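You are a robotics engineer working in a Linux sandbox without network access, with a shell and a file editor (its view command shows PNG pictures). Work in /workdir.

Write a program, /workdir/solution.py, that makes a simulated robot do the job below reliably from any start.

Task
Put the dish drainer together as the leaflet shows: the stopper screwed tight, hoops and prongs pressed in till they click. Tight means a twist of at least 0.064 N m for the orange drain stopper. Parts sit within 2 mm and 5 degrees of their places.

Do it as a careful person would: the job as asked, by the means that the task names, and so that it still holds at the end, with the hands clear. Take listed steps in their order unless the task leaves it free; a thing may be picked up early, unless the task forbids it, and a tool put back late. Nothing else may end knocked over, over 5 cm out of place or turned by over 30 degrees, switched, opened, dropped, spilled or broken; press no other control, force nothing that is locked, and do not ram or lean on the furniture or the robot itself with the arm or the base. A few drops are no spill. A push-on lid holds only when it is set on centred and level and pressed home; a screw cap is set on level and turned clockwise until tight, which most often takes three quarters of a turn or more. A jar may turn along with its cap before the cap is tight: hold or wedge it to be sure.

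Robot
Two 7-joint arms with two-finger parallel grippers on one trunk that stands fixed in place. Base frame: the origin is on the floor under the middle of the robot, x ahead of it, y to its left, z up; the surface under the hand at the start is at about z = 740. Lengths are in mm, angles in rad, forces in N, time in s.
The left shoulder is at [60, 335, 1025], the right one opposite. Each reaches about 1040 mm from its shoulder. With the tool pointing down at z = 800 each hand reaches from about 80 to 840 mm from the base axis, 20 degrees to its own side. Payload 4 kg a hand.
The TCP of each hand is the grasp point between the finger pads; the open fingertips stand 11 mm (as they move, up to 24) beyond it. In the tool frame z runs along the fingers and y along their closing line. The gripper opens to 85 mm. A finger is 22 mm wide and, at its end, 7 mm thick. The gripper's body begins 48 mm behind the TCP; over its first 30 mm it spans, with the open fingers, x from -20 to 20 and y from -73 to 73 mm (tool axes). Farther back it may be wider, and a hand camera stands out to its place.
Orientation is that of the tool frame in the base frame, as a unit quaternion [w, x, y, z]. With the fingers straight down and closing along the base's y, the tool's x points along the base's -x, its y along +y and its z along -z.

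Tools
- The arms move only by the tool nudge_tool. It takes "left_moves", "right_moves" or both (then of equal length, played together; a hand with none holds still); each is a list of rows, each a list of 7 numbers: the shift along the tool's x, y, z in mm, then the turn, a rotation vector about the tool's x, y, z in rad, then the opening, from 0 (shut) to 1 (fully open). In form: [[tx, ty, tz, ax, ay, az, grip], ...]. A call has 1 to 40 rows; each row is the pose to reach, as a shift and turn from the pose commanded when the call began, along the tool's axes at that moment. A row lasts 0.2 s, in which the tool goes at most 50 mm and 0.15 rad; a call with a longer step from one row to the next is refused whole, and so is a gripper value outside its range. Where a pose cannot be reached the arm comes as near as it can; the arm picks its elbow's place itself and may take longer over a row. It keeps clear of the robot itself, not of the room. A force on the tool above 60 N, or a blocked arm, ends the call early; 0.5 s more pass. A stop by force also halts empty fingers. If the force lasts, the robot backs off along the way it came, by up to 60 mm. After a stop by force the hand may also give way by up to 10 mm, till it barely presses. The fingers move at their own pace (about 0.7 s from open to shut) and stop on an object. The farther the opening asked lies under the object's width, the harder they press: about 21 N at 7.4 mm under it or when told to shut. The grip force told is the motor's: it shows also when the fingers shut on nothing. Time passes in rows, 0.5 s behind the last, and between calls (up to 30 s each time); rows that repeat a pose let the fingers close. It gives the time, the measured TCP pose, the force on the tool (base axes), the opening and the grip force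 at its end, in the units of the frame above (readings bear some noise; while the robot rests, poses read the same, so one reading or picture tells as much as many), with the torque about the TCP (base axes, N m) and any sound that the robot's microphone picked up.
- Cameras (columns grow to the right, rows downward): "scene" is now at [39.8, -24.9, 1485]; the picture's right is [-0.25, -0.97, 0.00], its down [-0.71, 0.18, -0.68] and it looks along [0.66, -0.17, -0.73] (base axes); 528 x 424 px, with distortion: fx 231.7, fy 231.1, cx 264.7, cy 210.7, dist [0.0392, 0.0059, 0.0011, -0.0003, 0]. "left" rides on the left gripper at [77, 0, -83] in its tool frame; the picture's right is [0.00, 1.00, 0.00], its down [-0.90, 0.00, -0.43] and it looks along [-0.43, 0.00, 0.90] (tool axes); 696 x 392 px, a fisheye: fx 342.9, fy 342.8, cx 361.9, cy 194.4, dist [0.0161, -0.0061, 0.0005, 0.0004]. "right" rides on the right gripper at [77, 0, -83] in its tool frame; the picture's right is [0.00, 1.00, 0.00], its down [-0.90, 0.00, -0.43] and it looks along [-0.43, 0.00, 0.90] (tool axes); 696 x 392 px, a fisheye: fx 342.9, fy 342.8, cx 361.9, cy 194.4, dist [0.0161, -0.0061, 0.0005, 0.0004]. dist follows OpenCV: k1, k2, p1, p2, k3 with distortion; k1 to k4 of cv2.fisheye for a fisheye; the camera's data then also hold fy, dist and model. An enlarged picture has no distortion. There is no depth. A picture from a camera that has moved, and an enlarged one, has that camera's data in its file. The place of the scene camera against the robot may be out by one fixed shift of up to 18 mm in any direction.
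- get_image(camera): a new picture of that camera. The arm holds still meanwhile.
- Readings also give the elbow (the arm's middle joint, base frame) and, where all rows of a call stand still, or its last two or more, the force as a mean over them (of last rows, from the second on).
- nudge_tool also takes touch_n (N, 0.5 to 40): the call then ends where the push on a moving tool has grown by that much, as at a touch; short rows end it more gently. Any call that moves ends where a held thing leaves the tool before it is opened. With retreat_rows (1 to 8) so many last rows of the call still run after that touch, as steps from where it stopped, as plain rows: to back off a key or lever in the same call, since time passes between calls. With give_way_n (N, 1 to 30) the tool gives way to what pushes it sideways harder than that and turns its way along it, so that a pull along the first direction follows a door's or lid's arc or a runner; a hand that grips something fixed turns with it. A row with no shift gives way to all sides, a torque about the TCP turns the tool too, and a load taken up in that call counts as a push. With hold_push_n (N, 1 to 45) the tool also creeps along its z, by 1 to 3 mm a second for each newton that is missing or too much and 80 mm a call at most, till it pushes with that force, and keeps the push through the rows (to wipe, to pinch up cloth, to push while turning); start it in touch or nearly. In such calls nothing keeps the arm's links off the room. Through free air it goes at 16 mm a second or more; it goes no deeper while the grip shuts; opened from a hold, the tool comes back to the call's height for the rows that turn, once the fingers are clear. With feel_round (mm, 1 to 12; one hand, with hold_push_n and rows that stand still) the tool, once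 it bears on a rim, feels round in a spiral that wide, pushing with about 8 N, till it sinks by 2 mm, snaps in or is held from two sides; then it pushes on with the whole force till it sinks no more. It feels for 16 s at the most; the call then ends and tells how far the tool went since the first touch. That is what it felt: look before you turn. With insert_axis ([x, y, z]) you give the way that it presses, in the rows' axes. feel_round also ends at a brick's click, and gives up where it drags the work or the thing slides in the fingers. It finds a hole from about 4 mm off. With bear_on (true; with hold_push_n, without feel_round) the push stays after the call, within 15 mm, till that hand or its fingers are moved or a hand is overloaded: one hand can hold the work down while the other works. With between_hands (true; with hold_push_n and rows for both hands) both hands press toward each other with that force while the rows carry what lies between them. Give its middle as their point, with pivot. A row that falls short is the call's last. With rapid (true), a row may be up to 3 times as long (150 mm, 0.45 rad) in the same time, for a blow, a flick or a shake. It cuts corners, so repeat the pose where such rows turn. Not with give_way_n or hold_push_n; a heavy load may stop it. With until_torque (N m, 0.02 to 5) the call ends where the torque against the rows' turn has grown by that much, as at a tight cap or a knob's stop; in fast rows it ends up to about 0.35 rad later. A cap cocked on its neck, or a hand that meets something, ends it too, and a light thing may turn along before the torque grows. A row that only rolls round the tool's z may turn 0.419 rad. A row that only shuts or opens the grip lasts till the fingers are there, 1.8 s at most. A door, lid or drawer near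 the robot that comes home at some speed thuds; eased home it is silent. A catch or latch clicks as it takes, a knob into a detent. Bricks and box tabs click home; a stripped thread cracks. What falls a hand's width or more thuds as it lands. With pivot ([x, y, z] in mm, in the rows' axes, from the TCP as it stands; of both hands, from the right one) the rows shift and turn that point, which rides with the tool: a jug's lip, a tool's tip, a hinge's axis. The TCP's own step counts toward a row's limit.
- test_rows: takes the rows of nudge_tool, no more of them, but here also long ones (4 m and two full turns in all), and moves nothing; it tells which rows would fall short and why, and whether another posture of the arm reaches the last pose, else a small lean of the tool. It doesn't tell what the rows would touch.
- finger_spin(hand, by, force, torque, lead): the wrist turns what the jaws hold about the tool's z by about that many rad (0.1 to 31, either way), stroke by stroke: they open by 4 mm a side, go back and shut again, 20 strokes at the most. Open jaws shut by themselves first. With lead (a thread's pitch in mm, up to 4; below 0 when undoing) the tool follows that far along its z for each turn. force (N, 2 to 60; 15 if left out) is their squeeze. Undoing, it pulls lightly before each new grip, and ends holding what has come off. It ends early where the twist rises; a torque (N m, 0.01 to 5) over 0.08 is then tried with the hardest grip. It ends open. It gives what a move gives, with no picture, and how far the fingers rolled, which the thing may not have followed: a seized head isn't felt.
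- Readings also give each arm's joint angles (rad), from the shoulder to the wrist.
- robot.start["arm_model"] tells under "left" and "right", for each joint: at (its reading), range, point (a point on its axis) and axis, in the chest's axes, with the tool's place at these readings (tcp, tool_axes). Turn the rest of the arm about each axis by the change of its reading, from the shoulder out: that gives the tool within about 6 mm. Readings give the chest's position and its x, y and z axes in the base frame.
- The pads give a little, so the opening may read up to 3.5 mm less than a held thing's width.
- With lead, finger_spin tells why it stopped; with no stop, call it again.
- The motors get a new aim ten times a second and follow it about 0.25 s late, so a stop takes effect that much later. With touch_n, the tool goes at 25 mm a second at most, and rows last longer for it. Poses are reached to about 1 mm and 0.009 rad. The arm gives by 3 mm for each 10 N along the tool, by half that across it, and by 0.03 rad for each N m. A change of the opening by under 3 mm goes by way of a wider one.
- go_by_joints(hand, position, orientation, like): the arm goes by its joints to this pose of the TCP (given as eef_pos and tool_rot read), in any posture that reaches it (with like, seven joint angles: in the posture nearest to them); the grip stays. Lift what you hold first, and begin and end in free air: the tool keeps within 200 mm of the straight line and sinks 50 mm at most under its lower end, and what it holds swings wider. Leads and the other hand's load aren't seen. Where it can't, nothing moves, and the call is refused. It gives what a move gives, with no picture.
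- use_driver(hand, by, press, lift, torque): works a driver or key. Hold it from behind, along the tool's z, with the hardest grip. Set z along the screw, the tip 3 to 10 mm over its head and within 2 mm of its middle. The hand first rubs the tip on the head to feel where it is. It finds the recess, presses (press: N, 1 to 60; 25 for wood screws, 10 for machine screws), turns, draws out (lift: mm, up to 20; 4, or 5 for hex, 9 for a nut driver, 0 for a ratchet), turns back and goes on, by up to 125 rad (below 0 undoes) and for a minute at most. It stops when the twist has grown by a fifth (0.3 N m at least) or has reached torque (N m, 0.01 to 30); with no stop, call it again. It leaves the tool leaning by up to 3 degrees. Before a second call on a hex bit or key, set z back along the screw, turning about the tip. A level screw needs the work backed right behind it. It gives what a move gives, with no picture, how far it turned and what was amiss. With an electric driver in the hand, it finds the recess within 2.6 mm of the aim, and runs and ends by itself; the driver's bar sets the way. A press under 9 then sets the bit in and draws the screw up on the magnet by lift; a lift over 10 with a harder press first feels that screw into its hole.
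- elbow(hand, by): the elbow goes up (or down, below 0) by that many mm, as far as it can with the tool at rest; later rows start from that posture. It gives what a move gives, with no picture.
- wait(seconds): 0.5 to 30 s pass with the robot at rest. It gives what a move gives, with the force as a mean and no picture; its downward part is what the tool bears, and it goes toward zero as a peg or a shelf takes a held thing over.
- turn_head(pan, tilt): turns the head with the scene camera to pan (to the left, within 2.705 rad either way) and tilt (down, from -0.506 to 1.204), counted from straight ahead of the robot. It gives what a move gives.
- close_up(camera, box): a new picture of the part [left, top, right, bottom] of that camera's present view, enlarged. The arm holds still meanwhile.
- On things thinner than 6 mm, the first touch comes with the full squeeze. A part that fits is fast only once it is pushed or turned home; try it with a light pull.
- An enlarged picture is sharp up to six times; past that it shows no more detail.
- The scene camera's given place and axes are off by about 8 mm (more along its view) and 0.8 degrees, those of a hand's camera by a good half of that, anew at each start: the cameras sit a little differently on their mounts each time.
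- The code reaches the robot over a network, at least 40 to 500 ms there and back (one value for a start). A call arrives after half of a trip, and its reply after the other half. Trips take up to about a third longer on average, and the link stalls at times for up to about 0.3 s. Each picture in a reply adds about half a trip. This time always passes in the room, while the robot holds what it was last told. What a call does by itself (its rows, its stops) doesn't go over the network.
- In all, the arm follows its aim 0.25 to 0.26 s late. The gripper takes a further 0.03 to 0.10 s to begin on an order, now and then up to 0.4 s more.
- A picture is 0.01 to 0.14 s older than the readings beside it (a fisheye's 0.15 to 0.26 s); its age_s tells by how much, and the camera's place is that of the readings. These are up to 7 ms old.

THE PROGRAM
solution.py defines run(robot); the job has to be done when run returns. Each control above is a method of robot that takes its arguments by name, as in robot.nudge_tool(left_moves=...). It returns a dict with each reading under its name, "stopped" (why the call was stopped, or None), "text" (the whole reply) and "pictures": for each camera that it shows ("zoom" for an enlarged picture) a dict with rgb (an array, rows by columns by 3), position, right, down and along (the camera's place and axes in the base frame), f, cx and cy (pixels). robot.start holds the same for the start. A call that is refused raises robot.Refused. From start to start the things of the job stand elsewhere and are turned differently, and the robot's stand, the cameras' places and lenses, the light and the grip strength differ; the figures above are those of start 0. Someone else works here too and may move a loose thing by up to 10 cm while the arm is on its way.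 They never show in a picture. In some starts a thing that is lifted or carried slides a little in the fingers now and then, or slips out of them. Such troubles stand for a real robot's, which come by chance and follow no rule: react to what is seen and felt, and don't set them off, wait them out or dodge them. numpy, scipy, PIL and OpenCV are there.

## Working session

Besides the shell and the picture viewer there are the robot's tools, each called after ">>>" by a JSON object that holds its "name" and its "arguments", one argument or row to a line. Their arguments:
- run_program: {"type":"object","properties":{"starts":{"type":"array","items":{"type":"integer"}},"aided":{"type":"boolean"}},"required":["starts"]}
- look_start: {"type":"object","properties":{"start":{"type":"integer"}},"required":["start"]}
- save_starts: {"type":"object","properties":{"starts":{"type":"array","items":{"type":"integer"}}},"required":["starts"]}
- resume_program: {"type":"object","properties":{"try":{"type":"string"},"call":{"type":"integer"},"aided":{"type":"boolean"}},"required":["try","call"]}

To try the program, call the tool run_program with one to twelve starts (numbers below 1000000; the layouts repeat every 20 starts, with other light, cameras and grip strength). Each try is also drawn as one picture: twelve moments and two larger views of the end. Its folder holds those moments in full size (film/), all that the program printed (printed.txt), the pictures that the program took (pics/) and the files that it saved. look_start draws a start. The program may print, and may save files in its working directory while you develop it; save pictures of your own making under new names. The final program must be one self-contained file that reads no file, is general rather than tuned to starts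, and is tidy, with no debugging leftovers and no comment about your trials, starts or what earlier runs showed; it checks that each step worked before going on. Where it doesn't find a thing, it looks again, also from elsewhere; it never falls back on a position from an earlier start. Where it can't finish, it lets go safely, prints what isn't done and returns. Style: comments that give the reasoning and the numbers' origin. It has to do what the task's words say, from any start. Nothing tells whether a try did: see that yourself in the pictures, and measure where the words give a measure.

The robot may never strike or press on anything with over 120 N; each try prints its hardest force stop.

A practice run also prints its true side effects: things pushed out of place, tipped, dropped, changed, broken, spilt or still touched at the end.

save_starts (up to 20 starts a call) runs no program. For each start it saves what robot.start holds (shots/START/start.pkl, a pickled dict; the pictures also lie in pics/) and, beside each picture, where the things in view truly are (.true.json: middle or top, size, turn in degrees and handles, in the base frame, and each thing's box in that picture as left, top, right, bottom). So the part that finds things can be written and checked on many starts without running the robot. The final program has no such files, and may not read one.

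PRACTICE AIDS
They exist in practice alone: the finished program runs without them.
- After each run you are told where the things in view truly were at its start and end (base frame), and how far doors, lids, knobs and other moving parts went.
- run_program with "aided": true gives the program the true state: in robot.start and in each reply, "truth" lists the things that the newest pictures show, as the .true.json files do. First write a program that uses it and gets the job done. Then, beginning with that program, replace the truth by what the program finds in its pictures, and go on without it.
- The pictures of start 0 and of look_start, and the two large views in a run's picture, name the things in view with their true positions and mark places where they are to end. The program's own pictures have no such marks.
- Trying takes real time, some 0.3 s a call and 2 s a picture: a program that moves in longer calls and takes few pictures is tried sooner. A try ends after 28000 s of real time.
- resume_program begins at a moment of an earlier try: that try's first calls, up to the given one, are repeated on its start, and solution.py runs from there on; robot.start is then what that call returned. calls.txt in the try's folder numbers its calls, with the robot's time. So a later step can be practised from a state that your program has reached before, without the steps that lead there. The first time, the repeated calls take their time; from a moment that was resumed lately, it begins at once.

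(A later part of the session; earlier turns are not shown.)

```bash
cd /workdir && ls && wc -l dev/p*.py && cat dev/build.sh
```

```text
dev
pics
runs
shots
solution.py
start0
truth.py
  254 dev/p1_core.py
  375 dev/p2_vision.py
  247 dev/p3_find.py
  218 dev/p4_arm.py
  235 dev/p5_plan.py
  637 dev/p6_job.py
 1966 total
#!/bin/bash
# build.sh        -> the final program;  build.sh FILE.. -> with dev files appended
cd /workdir/dev; cat p[0-9]_*.py "$@" > ../solution.py; python3 -c "import ast;ast.parse(open('../solution.py').read())" && wc -l ../solution.py
```

```bash
cd /workdir && for s in 66 67; do echo "=== $s"; grep -n "plan \|PRINT\|hand_over\|  L " runs/018_start$s/log.txt | cut -c1-200 | head -70; done
```

```text
=== 66
2:[   1    6.4]      nudge 29  L [395.0, 549.4, 1115.0] tilt 0.3 yaw 158.4 F [0.3, 0.1, -0.3] gap 85.3 q [-0.6, 0.2, 0.0, 1.4, -0.0, 1.5, 1.0]  
3:[   2    8.0]      nudge 5  L [364.6, 588.9, 1120.5] tilt 0.3 yaw -180.0 F [-0.5, -0.4, -0.6] gap 85.3 q [-0.6, 0.2, 0.1, 1.4, -0.0, 1.5, 0.7]  
65:[  75  109.8] plan prong [391.9, -18.9, 797.0] tilt 0.0 yaw -85.5 to_place 0.1s grasp [0.0, 0.0, 83.9] tilt 0 cost 0.00 pick 0.00 gap 29
78:[  86  152.8] PRINT Looking again: the prong has left the fingers.
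145:[ 165  284.3] plan prong [521.2, -140.0, 753.4] tilt 91.3 yaw 118.5 to_place 1.9s None
146:[ 165  284.3] plan prong [521.2, -140.0, 753.4] tilt 91.3 yaw 118.5 vice_stop 1.9s None
147:[ 165  284.3] PRINT Looking again: no prong is seen where it can be gripped.
215:[ 246  428.1] plan prong [521.2, -140.0, 753.1] tilt 91.4 yaw 118.4 to_place 2.1s None
216:[ 246  428.1] plan prong [521.2, -140.0, 753.1] tilt 91.4 yaw 118.4 vice_stop 1.8s None
217:[ 246  428.1] PRINT Looking again: no prong is seen where it can be gripped.
293:[ 359  604.0] plan prong [520.9, -140.0, 753.1] tilt 91.4 yaw 118.3 to_place 1.8s None
294:[ 359  604.0] plan prong [520.9, -140.0, 753.1] tilt 91.4 yaw 118.3 vice_stop 1.8s None
295:[ 359  604.0] PRINT Looking again: no prong is seen where it can be gripped.
369:[ 470  778.2] plan prong [521.2, -140.0, 753.1] tilt 91.4 yaw 118.1 to_place 2.0s None
370:[ 470  778.2] plan prong [521.2, -140.0, 753.1] tilt 91.4 yaw 118.1 vice_stop 2.0s None
371:[ 470  778.2] PRINT Looking again: no prong is seen where it can be gripped.
451:[ 587  965.3] plan prong [521.1, -140.1, 753.0] tilt 91.4 yaw 118.1 to_place 1.9s None
452:[ 587  965.3] plan prong [521.1, -140.1, 753.0] tilt 91.4 yaw 118.1 vice_stop 2.1s None
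453:[ 587  965.3] PRINT Looking again: no prong is seen where it can be gripped.
537:[ 708 1148.8] plan prong [521.1, -140.0, 753.4] tilt 91.4 yaw 117.6 to_place 1.6s None
538:[ 708 1148.8] plan prong [521.1, -140.0, 753.4] tilt 91.4 yaw 117.6 vice_stop 1.5s None
539:[ 708 1148.8] PRINT Looking again: no prong is seen where it can be gripped.
627:[ 833 1338.5] plan prong [521.0, -140.1, 753.0] tilt 91.4 yaw 118.0 to_place 1.9s None
628:[ 833 1338.5] plan prong [521.0, -140.1, 753.0] tilt 91.4 yaw 118.0 vice_stop 2.0s None
629:[ 833 1338.5] PRINT Looking again: no prong is seen where it can be gripped.
=== 67
2:[   1    7.6]      nudge 35  L [385.3, 562.9, 1111.6] tilt 0.0 yaw 161.1 F [0.1, 0.3, 1.4] gap 85.2 q [-1.0, 0.2, -0.5, 1.4, 0.1, 1.5, 0.8]  
3:[   2    9.2]      nudge 5  L [365.1, 589.6, 1120.8] tilt 0.1 yaw -179.9 F [0.0, -0.3, -0.4] gap 85.2 q [-1.0, 0.2, -0.4, 1.4, 0.1, 1.6, 0.6]  
64:[  73  105.0] plan hoop [478.6, 69.5, 791.2] tilt 0.0 yaw 2.1 to_place 0.1s grasp [0.0, 0.0, 90.0] tilt 0 cost 0.00 pick 0.01 gap 24
78:[  85  154.5] PRINT Looking again: the hoop has left the fingers.
142:[ 162  281.5] plan hoop [661.4, 67.8, 745.5] tilt 90.9 yaw 61.6 to_place 1.1s None
143:[ 162  281.5] plan hoop [661.4, 67.8, 745.5] tilt 90.9 yaw 61.6 vice_stop 0.7s grasp [-40.0, 20.0, 32.0] tilt 90 cost 1.90 pick 0.53 gap 16
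156:[ 173  309.2] == hand_over hoop
163:[ 180  328.7]      nudge 25  L [359.1, 110.6, 989.1] tilt 90.2 yaw -90.2 F [0.2, -0.2, 0.5] gap 38.1 q [-0.7, 0.9, -0.5, 2.3, -1.2, 1.2, -0.1]  
164:[ 181  330.0]      nudge 4  L [360.9, 60.0, 990.7] tilt 89.6 yaw -90.0 F [0.4, 0.5, -0.1] gap 38.1 q [-0.5, 0.9, -0.6, 2.3, -1.4, 1.1, -0.0]  
166:[ 183  334.2]      nudge 2  L [360.6, 10.9, 990.3] tilt 90.1 yaw -89.8 F [-0.8, -0.1, 0.3] gap 8.1 q [-0.4, 1.0, -0.6, 2.3, -1.6, 1.1, 0.1]  
174:[ 192  348.1] plan hoop [400.9, -0.2, 997.4] tilt 0.3 yaw 178.7 to_place 0.3s grasp [-2.6, 0.0, 89.6] tilt 15 cost 0.13 pick 0.09 gap 24
183:[ 202  361.9]      nudge 2  L [360.7, 10.5, 990.3] tilt 90.1 yaw -89.9 F [-0.2, 0.0, 1.0] gap 37.7 q [-0.4, 1.0, -0.6, 2.3, -1.6, 1.1, 0.1]  
184:[ 203  363.4]      nudge 5  L [360.2, 89.3, 988.6] tilt 90.1 yaw -89.9 F [0.5, 0.0, 0.6] gap 37.7 q [-0.6, 0.9, -0.5, 2.3, -1.3, 1.2, -0.1]  
185:[ 204  369.1]      nudge 25  L [362.9, 590.3, 1118.5] tilt 0.3 yaw -179.9 F [-0.2, 0.8, -0.4] gap 37.7 q [-1.0, 0.2, -0.4, 1.4, 0.1, 1.5, 0.6]  
209:[ 220  392.0] plan prong [382.8, 81.9, 798.0] tilt 0.0 yaw -88.7 to_place 0.1s grasp [0.0, 0.0, 83.9] tilt 0 cost 0.00 pick 0.00 gap 29
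222:[ 231  411.7] PRINT Looking again: the prong has left the fingers.
289:[ 312  546.1] plan prong [593.6, -143.3, 753.4] tilt 91.5 yaw 94.0 to_place 1.7s None
290:[ 312  546.1] plan prong [593.6, -143.3, 753.4] tilt 91.5 yaw 94.0 vice_stop 1.6s None
291:[ 312  546.1] PRINT Looking again: no prong is seen where it can be gripped.
355:[ 389  684.3] plan prong [593.8, -143.4, 753.2] tilt 91.5 yaw 93.7 to_place 1.4s None
356:[ 389  684.3] plan prong [593.8, -143.4, 753.2] tilt 91.5 yaw 93.7 vice_stop 1.4s None
357:[ 389  684.3] PRINT Looking again: no prong is seen where it can be gripped.
432:[ 502  853.5] plan prong [593.7, -143.2, 753.2] tilt 91.5 yaw 94.0 to_place 1.4s None
433:[ 502  853.5] plan prong [593.7, -143.2, 753.2] tilt 91.5 yaw 94.0 vice_stop 1.4s None
434:[ 502  853.5] PRINT Looking again: no prong is seen where it can be gripped.
515:[ 621 1030.3] plan prong [593.4, -143.4, 753.4] tilt 91.5 yaw -85.9 to_place 1.3s None
516:[ 621 1030.3] plan prong [593.4, -143.4, 753.4] tilt 91.5 yaw -85.9 vice_stop 1.4s None
517:[ 621 1030.3] PRINT Looking again: no prong is seen where it can be gripped.
599:[ 740 1211.4] plan prong [593.6, -143.3, 753.3] tilt 91.5 yaw 94.1 to_place 1.7s None
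600:[ 740 1211.4] plan prong [593.6, -143.3, 753.3] tilt 91.5 yaw 94.1 vice_stop 1.7s None
601:[ 740 1211.4] PRINT Looking again: no prong is seen where it can be gripped.
684:[ 861 1391.6] plan prong [593.7, -143.5, 753.5] tilt 91.4 yaw 94.1 to_place 1.6s None
685:[ 861 1391.6] plan prong [593.7, -143.5, 753.5] tilt 91.4 yaw 94.1 vice_stop 1.6s None
686:[ 861 1391.6] PRINT Looking again: no prong is seen where it can be gripped.
```

```bash
cd /workdir && cat dev/p1_core.py
```

```text
"""Put the dish drainer together in the leaflet's order: stopper, four prongs, six hoops,
cutlery holder, divider.

The right hand does all the work; the left one is parked.  Every thing is a small solid model
that is fitted to the edges in the hand camera's pictures.  The camera is first calibrated on
the drainer base.  Each part is then looked at just before it is gripped, and again, together
with its socket, just before it goes in, so a thing that was moved or that slid in the fingers
is noticed.  Lengths are in mm, angles in rad, forces in N; a pose is a 4 x 4 matrix.
"""
import itertools
import math
from collections import namedtuple
from functools import partial

import cv2
import numpy as np
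from scipy.ndimage import label
from scipy.spatial import ConvexHull
from scipy.spatial.transform import Rotation

# ---------------------------------------------------------------------------- poses

X, Y, Z = np.eye(3)
DEG = math.pi / 180


def unit(v):
    v = np.asarray(v, float)
    return v / np.maximum(np.linalg.norm(v, axis=-1, keepdims=True), 1e-9)


def pose(rotation=np.eye(3), position=(0, 0, 0)):
    T = np.eye(4)
    T[:3, :3], T[:3, 3] = rotation, position
    return T


def shift(*v):
    return pose(position=np.ravel(v))


def turn(vector):
    return pose(cv2.Rodrigues(np.asarray(vector, float))[0])


def inv(T):
    return pose(T[:3, :3].T, -T[:3, :3].T @ T[:3, 3])


def apply(T, points):
    return np.asarray(points, float) @ T[:3, :3].T + T[:3, 3]


def rotvec(T):
    return Rotation.from_matrix(T[:3, :3]).as_rotvec()


def angle(a, b):
    return math.acos(np.clip(unit(a) @ unit(b), -1, 1))


def yaw_of(T):
    return math.atan2(T[1, 0], T[0, 0])


def nudged(T, step, centre=(0, 0, 0)):
    """T shifted by step[:3] and turned by step[3:6] about its own point `centre` (outer axes)."""
    c = apply(T, centre)
    return shift(c + step[:3]) @ turn(step[3:6]) @ shift(-c) @ T


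def swing(a, b):
    """The least turn that takes direction a to direction b."""
    axis = np.cross(a, b)
    if np.linalg.norm(axis) < 1e-9:
        axis = np.cross(a, Y if abs(unit(a)[1]) < 0.9 else X)
    return turn(unit(axis) * angle(a, b))


# ---------------------------------------------------------------------------- solid models
# Overall sizes and the details were measured on enlarged pictures of the parts.  A model is a
# union of convex pieces, each given by its corners; z = 0 is the foot of the upright part.

def block(x, y, z):
    return np.array(list(itertools.product(x, y, z)), float)


def circle(radius, z=0.0, n=20):
    a = np.arange(n) * 2 * math.pi / n
    return np.stack([radius * np.cos(a), radius * np.sin(a), np.full(n, float(z))], 1)


def lathe(*profile, at=(0, 0, 0)):
    """A round piece through the (height, radius) pairs."""
    return np.vstack([circle(r, z) for z, r in profile]) + at


def plate(half_thickness, *outline):
    """A flat piece in the x-z plane through the (height, half width) pairs."""
    return np.vstack([block((-w, w), (-half_thickness, half_thickness), (z,)) for z, w in outline])


def hoop_pieces():
    """8 mm wire in the x-z plane: legs 80 apart with collars and pegs, bends of radius 22."""
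    pieces = []
    for side in (-1, 1):
        foot = (40 * side, 0, 0)
        pieces += [lathe((0, 2.7), (0.8, 3.5), (11, 3.5), at=foot),
                   lathe((11, 5.5), (14.6, 5.6), (16, 4.6), at=foot),
                   lathe((16, 4.08), (58, 4.08), at=foot)]
        bend = [apply(shift(18 * side, 0, 58) @ turn(-Y * side * a) @ shift(22 * side, 0, 0),
                      circle(4.08)) for a in np.linspace(0, math.pi / 2, 5)]
        pieces += [np.vstack(pair) for pair in zip(bend, bend[1:])]
    bar = apply(shift(0, 0, 80) @ turn(Y * math.pi / 2), lathe((-18, 4.08), (18, 4.08)))
    return pieces + [bar]


def skin(pieces, spacing, out=0.0):
    """Points about `spacing` apart on the union of the pieces, or `out` mm outside it."""
    hulls = [ConvexHull(p) for p in pieces]
    points = []
    for hull in hulls:
        for corners, plane in zip(hull.points[hull.simplices], hull.equations):
            n = int(np.linalg.norm(corners - corners[[1, 2, 0]], axis=1).max() / spacing) + 1
            w = np.array([(i, j, n - i - j) for i in range(n + 1) for j in range(n + 1 - i)]) / n
            points.append(w @ corners + out * plane[:3])
    points = np.vstack(points)
    points = points[np.unique(np.floor(points / spacing), axis=0, return_index=True)[1]]
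    for hull in hulls:
        height = (points @ hull.equations[:, :3].T + hull.equations[:, 3]).max(1)
        points = points[height > 0.7 * out - 0.3]
    return points


class Model:
    """A rigid thing: its name, the colour class that shows it and its convex pieces."""

    def __init__(self, name, colour, pieces, spacing=3.0, round_=False):
        self.name, self.colour, self.pieces, self.round = name, colour, pieces, round_
        self.corners = np.vstack(pieces)
        self.centre = (self.corners.min(0) + self.corners.max(0)) / 2
        self.radius = np.linalg.norm(self.corners - self.centre, axis=1).max()
        self.skin = skin(pieces, spacing)
        # The turns about z that leave a part as it is.
        self.turns = [turn(Z * a) for a in np.arange(0, 360, 15 if round_ else 180) * DEG]

    def lowest(self, T):
        return apply(T, self.corners)[:, 2].min()

    def alike(self, T, near):
        """Of the poses that are the same as T, the one that is turned least from `near`."""
        M = inv(T) @ near
        a = math.atan2(M[1, 0] - M[0, 1], M[0, 0] + M[1, 1])
        return T @ turn(Z * (a if self.round else round(a / math.pi) * math.pi))

    def apart(self, A, B):
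        """How far any point moves from pose A to pose B."""
        return np.linalg.norm(apply(self.alike(A, B) - B, self.corners), axis=1).max()


Thing = namedtuple('Thing', 'model pose')

STOPPER = Model('stopper', 'orange', [
    lathe((0, 5), (1, 5.8), (12, 5.8)), lathe((12, 12), (13.5, 12)),
    lathe((13.5, 11.8), (14.5, 12.8), (27, 12.8), (28, 11.8))], 2.0, True)
PRONG = Model('prong', 'orange', [
    lathe((0, 5), (1, 6), (13, 6)), lathe((13, 8.55), (17, 8.6), (22, 7.2)),
    lathe((22, 7.2), (89, 6.1), (93.5, 4.8), (96, 2.6))], 3.0, True)
HOOP = Model('hoop', 'white', hoop_pieces())
HOLDER = Model('holder', 'white', [block((-24, 24), (-40, 40), (0, 72))], 4.0)
DIVIDER = Model('divider', 'orange', [
    plate(1.2, (0, 18.8), (4, 20.8), (66, 20.8), (70, 14)), plate(1.2, (70, 14), (88, 12))])

# The base, with x along its length and z = 0 on the table; the leaflet's "from above" has the
# hoops on the left, the prongs at the top (+y) and the holder's seat on the right (+x).
FLOOR = 5.0
HOOP_SOCKETS = [(-125.0 + 26 * i, y) for i in range(6) for y in (5.0, -75.0)]
PRONG_SOCKETS = [(x, 65.0) for x in (-111.0, -37.0, 37.0, 111.0)]
DRAIN = (43.0, -45.0)
SEAT = (108.0, -35.0)
HOOP_TOP, PRONG_TOP, DRAIN_TOP, SEAT_TOP = 16.6, 18.6, 17.6, 18.0
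# Each socket: its place, the height of its top, its outer radius and its bore's radius.
SOCKETS = ([(p, HOOP_TOP, 6.65, 3.72) for p in HOOP_SOCKETS]
           + [(p, PRONG_TOP, 9.67, 6.2) for p in PRONG_SOCKETS] + [(DRAIN, DRAIN_TOP, 11.85, 6.45)])
SEAT_INNER, SEAT_OUTER = (24.55, 40.6), (27.65, 43.65)


def walls(centre, inner, outer, top):
    """Four walls round a rectangle."""
    (a, b), (c, d) = inner, outer
    sides = [block((s * a, s * c), (-d, d), (0, top)) for s in (-1, 1)]
    sides += [block((-c, c), (s * b, s * d), (0, top)) for s in (-1, 1)]
    return [side + (*centre, 0) for side in sides]


BASE = Model('base', 'teal', [block((-150, 150), (-100, 100), (0, FLOOR))]
             + walls((0, 0), (146, 96), (150, 100), 22) + walls(SEAT, SEAT_INNER, SEAT_OUTER, SEAT_TOP)
             + [lathe((FLOOR, r), (top, r), at=(*p, 0)) for p, top, r, _ in SOCKETS], 4.0)

# What else stands on the table.  The boards are 9 thick and carry the parts in black stands.
BOARD = 9.0
HOOP_STANDS = [(-105.0 + 42 * i, 36.0) for i in range(6)]
LEG_STANDS = [(x, y + leg) for x, y in HOOP_STANDS for leg in (-40, 40)]
PRONG_STANDS = [(-90.0 + 60 * i, -60.0) for i in range(4)]
# black, bare: points that are on a stand, and beside one.  places: where parts stand on it.
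Board = namedtuple('Board', 'model black bare places')
BOARDS = [
    Board(Model('hoop board', None, [block((-130, 130), (-95, 95), (0, BOARD))]
                + [lathe((BOARD, 7), (21, 7), at=(*p, 0)) for p in LEG_STANDS]
                + [lathe((BOARD, 10), (21, 10), at=(*p, 0)) for p in PRONG_STANDS], 5.0),
          LEG_STANDS + PRONG_STANDS,
          [(x + 21, y) for x, y in LEG_STANDS] + [(x + 30, y - dy) for x, y in PRONG_STANDS for dy in (0, 22)],
          [Thing(HOOP, shift(*p, BOARD) @ turn(Z * math.pi / 2)) for p in HOOP_STANDS]
          + [Thing(PRONG, shift(*p, BOARD)) for p in PRONG_STANDS]),
    Board(Model('fittings board', None, [block((-80, 80), (-95, 95), (0, BOARD)),
                                         block((-61, -9), (-66, -54), (BOARD, 29)),
                                         lathe((BOARD, 11), (18, 11), at=(35, -60, 0))], 5.0),
          [(-55, -60), (-15, -60), (35, -68), (35, -52), (35, -60), (-35, -60)],
          [(8, -60), (-75, -60), (60, -60), (-35, -80), (-35, -40), (35, -85), (35, -35), (-105, -60)],
          [Thing(DIVIDER, shift(-35, -60, BOARD))])]


# ---------------------------------------------------------------------------- the gripper

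FULL_OPENING = 85.0


def fingertip(gap):
    """How far the fingertips stand beyond the TCP: 11 when open, 24 when shut."""
    return 24.0 - 13.0 * (min(max(gap, 0.0), FULL_OPENING) / FULL_OPENING) ** 2.5


def finger_boxes(gap):
    """The pads, their backs and the knuckles, as (x, y, z) ranges in the tool frame."""
    g, tip = gap / 2, fingertip(gap)
    one = [((-11, 11), (g, g + 7), (tip - 38, tip)),
           ((-8, 8), (g + 7, g + 14), (tip - 45, tip - 6.5)),
           ((-19, 19), (g, g + 34), (tip - 60, tip - 39))]
    return [box for x, y, z in one for box in ((x, y, z), (x, (-y[1], -y[0]), z))]


def hand_boxes(gap):
    """The whole hand as boxes, measured on side views of it."""
    w = 58 + 0.22 * gap
    return np.array(finger_boxes(gap) + [
        ((-20, 20), (-w, w), (-100, -48)),           # palm and linkage
        ((-39, 39), (-39, 39), (-150, -97)),         # motor housing
        ((-48, 48), (-55, 55), (-360, -150)),        # wrist
        ((38, 100), (-14, 14), (-126, -84)),         # camera on its stalk
        ((-56, -30), (-25, 25), (-123, -84)),        # box opposite the camera
        ((30, 81), (-48, 48), (-172, -135))], float)  # the wrist's sensor head


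HAND_CORNERS = np.vstack([block(*box) for gap in (0, FULL_OPENING) for box in hand_boxes(gap)])
```

```bash
cd /workdir && cat dev/p5_plan.py
```

```text
# ---------------------------------------------------------------------------- the scene

TABLE = 740.0       # from the task; the base's fitted pose gives it more exactly
TRAVEL = 128.0      # the hand and its load travel this high; a prong in its stand reaches 105


class Scene:
    """What is known to be where."""

    def __init__(self):
        self.base = None
        self.fitted = []        # the parts that are in place, with poses in the base's frame
        self.loose = []
        self.obstacles = []     # the boards, and the left hand while it holds a part
        self.plan = None        # the table as the last survey showed it
        self.headroom = TRAVEL

    @property
    def table(self):
        return TABLE if self.base is None else self.base[2, 3]

    def parts(self, without=None):
        return ([Thing(model, self.base @ T) for model, T in self.fitted]
                + [part for part in self.loose if part is not without])

    def replace(self, part, *by):
        self.loose = [other for other in self.loose if other is not part] + list(by)

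    def points(self, without=None):
        things = [Thing(BASE, self.base), *self.obstacles, *self.parts(without)]
        return np.vstack([apply(T, model.skin) for model, T in things])

    def trespass(self, T):
        """How many mm the hand at T stands out toward the leaflet or the wall on the right.

        The leaflet leans back by 27 degrees, is 265 high, and may begin right behind the base."""
        x, y, z = (apply(T, HAND_CORNERS) - (0, 0, self.table)).T
        back = T[0, 3] + 40
        if self.base is not None:
            back = max(back, apply(self.base, BASE.corners)[:, 0].max() + 15)
        return max(((x - back - 0.5 * z) * (z < 290)).max(), min(T[1, 3] - 120, -680) - y.min(), 0)

    def strain(self, T):
        """The cost of a pose of the tool; infinite if the arm can't take it."""
        q = joints_for(T)
        wrist = T[:3, 3] - HAND * T[:3, 2]
        if q is None or wrist[0] < 170:     # that is where the trunk begins
            return math.inf
        room = min((q - JOINT_LOW).min(), (JOINT_HIGH - q).min())
        return math.inf if room < 0 else angle(T[:3, 2], -Z) ** 2 + max(0.3 - room, 0) + self.trespass(T) / 40

    def raised(self, T, load=(), height=None):
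        """T, lifted till the hand and its load (points in the tool frame) are that high."""
        lowest = apply(T, np.vstack([HAND_CORNERS, *load]))[:, 2].min()
        return shift(0, 0, max(self.table + (height or self.headroom) - lowest, 0)) @ T

    def free(self, T, gap, points, margin):
        """Whether the hand can come straight down to T without meeting the table or the points."""
        boxes = hand_boxes(gap)
        boxes += np.where(np.arange(len(boxes)) < 4, margin, margin + 3)[:, None, None] * np.array([-1, 1])
        up = np.where(abs(T[2, :3]) < 1e-6, 1e-6, T[2, :3])
        for box in boxes:
            corners = apply(T, block(*box))
            low, high = corners.min(0), corners.max(0)
            if low[2] < self.table - 1:
                return False
            near = points[(points > low).all(1) & (points[:, :2] < high[:2]).all(1)]
            # The heights of the hand at which each point is between each pair of the box's sides.
            heights = (apply(inv(T), near)[:, :, None] - box) / up[:, None]
            if (heights.max(2).min(1) > np.maximum(heights.min(2).max(1), 0)).any():
                return False
        return True

    def bare_spots(self, near, radius):
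        """Places of bare table with that much room round them, nearest first and well apart."""
        plan, step = self.plan, 6.0
        grid = np.stack(np.meshgrid(np.arange(200, 700, step), np.arange(-750, 250, step), indexing='ij'), -1)
        wood = plan.at(plan.wood, grid) > 0.5
        taken = np.clip(((self.points()[:, :2] - grid[0, 0]) / step).astype(int), 0, np.array(wood.shape) - 1)
        wood[tuple(taken.T)] = wood[[0, -1]] = wood[:, [0, -1]] = False
        room = step * cv2.distanceTransform(wood.astype(np.uint8), cv2.DIST_L2, 5)
        found = []
        for spot in sorted(grid[room > min(radius, 0.9 * room.max())], key=lambda p: np.linalg.norm(p - near[:2])):
            if all(np.linalg.norm(spot - other) > 90 for other in found):
                found.append(spot)
        return found[:3]


# ---------------------------------------------------------------------------- planning a grip

# tool: the tool's pose in the part's frame.  width: the part's, between the pads.
Grasp = namedtuple('Grasp', 'tool width cost')
# Where the gripped point lies on the pad (across it, and from its tip), and that place's cost.
PAD_SPOTS = ((0, 14, 0.0), (0, 7, 0.2), (4, 5.5, 0.4), (-4, 5.5, 0.4), (0, 4, 0.5),
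             (7, 4, 0.7), (-7, 4, 0.7), (0, 2, 1.0), (0, -1, 1.5))
FIRM = 0.65     # a slender part is pressed in only with a grasp that costs less than this


def grasps(point, closing, width, cost=0.0):
    """Grasps of one point, with the hand anywhere round the line along which it closes."""
    toward = X if closing is Z else -Z
    frame = pose(np.stack([np.cross(closing, toward), closing, toward], 1), point)
    return [Grasp(frame @ turn(Y * tilt) @ shift(-across, 0, depth - fingertip(width)), width,
                  cost + extra + 0.5 * min(abs(tilt), 1))
            for tilt in np.arange(-165, 181, 15) * DEG for across, depth, extra in PAD_SPOTS]


# The first point of each part is the one for a part that stands upright.
GRASPS = {model: sorted(itertools.chain(*lists), key=lambda grasp: grasp.cost) for model, lists in {
    STOPPER: [grasps((0, 0, 20.5), Y, 25.5), grasps((0, 0, 5), Y, 11.6, 0.7), grasps((0, 0, 14), Z, 28, 1.0)],
    PRONG: [grasps((0, 0, 74), Y, 13), grasps((0, 0, 63), Y, 13.3, 0.1), grasps((0, 0, 85), Y, 12.8, 0.7)],
    HOOP: [grasps((0, 0, 80), Y, 8), grasps((40, 0, 39), X, 8, 0.7), grasps((-40, 0, 39), X, 8, 0.7),
           grasps((0, 0, 80), Z, 8, 0.9)],
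    HOLDER: [grasps((0, 0, 59), X, 48), grasps((0, 0, 36), X, 48, 0.5), grasps((22.7, 0, 36), Z, 72, 1.0)],
    DIVIDER: [grasps((0, 0, 87), Y, 2.4), grasps((0, 0, 52), X, 41.6, 0.7), grasps((0, 0, 80), X, 28, 1.5)],
}.items()}

# pose: the part's, where the hand goes to.  gap: the opening on the way in or out.
Stop = namedtuple('Stop', 'cost pose gap')


def turnings(model, T):
    """The poses in which the part looks as it does at T; a round one's begin with y level."""
    if model.round and abs(T[2, 2]) < 0.95:
        level = unit(np.cross(Z, T[:3, 2]))
        T = pose(np.stack([np.cross(level, T[:3, 2]), level, T[:3, 2]], 1), T[:3, 3])
    return [T @ S for S in model.turns]


def best_stop(scene, model, poses, points, gaps, grasp, now):
    """The cheapest of the part's poses at which the hand fits, with this grasp; or None.

    `gaps` are the openings to try, as room beside the part.  `now` is where the tool is."""
    options = []
    for P in poses:
        T = P @ grasp.tool
        if T[2, 2] < -0.45 and abs(T[2, 1]) < 0.5:      # leaning 63 degrees at most, closing about level
            cost = scene.strain(T)
            if cost < math.inf:
                top = scene.raised(T, [apply(inv(grasp.tool), model.corners)])
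                short = np.linalg.norm(within_reach(top) - top)
                if short < 15:
                    options.append((cost + short / 30 + 0.02 * (1 - T[:3, 0] @ now[:3, 0]), P))
    found = []
    for cost, P in sorted(options, key=lambda option: option[0]):
        if found and cost > min(stop.cost for stop in found):
            break
        T = P @ grasp.tool
        if scene.free(T, grasp.width, points, 1.0):
            for k, (room, margin) in enumerate(gaps):
                gap = min(grasp.width + 2 * room, FULL_OPENING)
                if scene.free(T, gap, points, margin):
                    found.append(Stop(cost + 0.25 * k, P, gap))
                    break
    return min(found, key=lambda stop: stop.cost, default=None)


# Room beside the part and margin to other things: ample if that can be had, else tight.
PICK_GAPS = ((8, 6.0), (8, 2.5), (4, 1.5), (2.2, 0.8))
DROP_GAPS = ((5, 5.0), (2.2, 0.8))


def plan_pick(scene, part, onward, now):
    """The cheapest (grasp, stop) to pick the part up; onward(grasp, now) gives its next stop."""
    model, points = part.model, scene.points(without=part)
    poses, best, limit = turnings(*part), None, math.inf
    for grasp in GRASPS[model]:
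        if grasp.cost >= limit:
            break
        if hand_meets(apply(inv(grasp.tool), model.skin), grasp.width + 4):
            continue
        pick = best_stop(scene, model, poses, points, PICK_GAPS, grasp, now)
        if pick and grasp.cost + pick.cost < limit:
            drop = onward(grasp, pick.pose @ grasp.tool)
            if drop and grasp.cost + pick.cost + drop.cost < limit:
                best, limit = (grasp, pick), grasp.cost + pick.cost + drop.cost
    return best


def hand_meets(points, gap, margin=0.0):
    """Whether any of the points, given in the tool frame, is within the margin of the hand."""
    boxes, points = hand_boxes(gap), points[:, None]
    return ((points > boxes[:, :, 0] - margin) & (points < boxes[:, :, 1] + margin)).all(2).any()


# A slender part that lies flat can't be stood up on the table, so the left hand holds it upright
# in the air, like a vice: level, from the left, by one of these (point, width)s.
VICE = np.array([400.0, 0.0, 215.0])    # the part's foot, over the table; the cameras hang 100 lower
VICE_HOLDS = {PRONG: [((0, 0, 34), 14.2)], HOOP: [((40, 0, 34), 8), ((-40, 0, 34), 8)], DIVIDER: [((0, 0, 18), 41.6)]}
VICE_ROOM = 30.0
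LEFT_HAND = Model('left hand', None, [block(*box) for box in hand_boxes(40)], 8.0)


def vice_hold(scene, model, right):
    """The left tool's pose, away from the right tool's, and the part's width there."""
    foot = VICE + scene.table * Z
    point, width = max(VICE_HOLDS[model], key=lambda hold: np.linalg.norm(foot + hold[0] - right[:3, 3]))
    return pose(np.stack([-Z, X, -Y], 1), foot + point) @ shift(0, 0, 14 - fingertip(width)), width


def vice_stop(scene, model, grasp, _now):
    """The part's pose in the vice at which the right hand can offer it best; or None."""
    options, gap = [], min(grasp.width + 16, FULL_OPENING)
    for S in model.turns:
        P = shift(VICE + scene.table * Z) @ S
        T = P @ grasp.tool
        if scene.strain(T) < math.inf and np.linalg.norm(within_reach(scene.raised(T)) - T) < 5:
            left, _ = vice_hold(scene, model, T)
            if not hand_meets(apply(inv(T) @ left, LEFT_HAND.skin), gap, 2.0):
                options.append(Stop(0.2 * (1 - T[1, 2]), P, gap))
    return min(options, key=lambda stop: stop.cost, default=None)


def view_pose(scene, point, roll, slant, distance, load):
    """A pose from which the camera sees the point, as near to that roll and slant as may be.

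    The slant is the hand's lean toward the camera's side.  The point is seen 0.2 rad above the
    picture's middle, clear of the fingers, and so from 14 degrees more than the slant."""
    aim = apply(MOUNT, distance * np.array([0, -math.sin(0.2), math.cos(0.2)]))
    yaw = roll - math.pi + math.atan2(*(point - SHOULDER)[1::-1])
    best, limit = None, math.inf
    changes = itertools.product(np.arange(-5, 6) * 0.15, np.arange(-5, 6) * 0.15, (0, 0.4, -0.4, 0.8, -0.8))
    for change in sorted(changes, key=lambda c: math.hypot(c[0], c[1], c[2] / 2)):
        cost = 4 * math.hypot(change[0], change[1], change[2] / 2)
        if cost > limit:
            break
        lean = change[:2] - slant * np.array([math.cos(yaw + change[2]), math.sin(yaw + change[2])])
        if np.linalg.norm(lean) < 0.9:
            T = scene.raised(hand_pose(point, lean, yaw + change[2]) @ shift(-aim), load)
            cost += scene.strain(T) + np.linalg.norm(within_reach(T) - T) / 30
            if cost < limit and abs(roll_of(T) - roll) < 1.6:
                best, limit = T, cost
    return best
```

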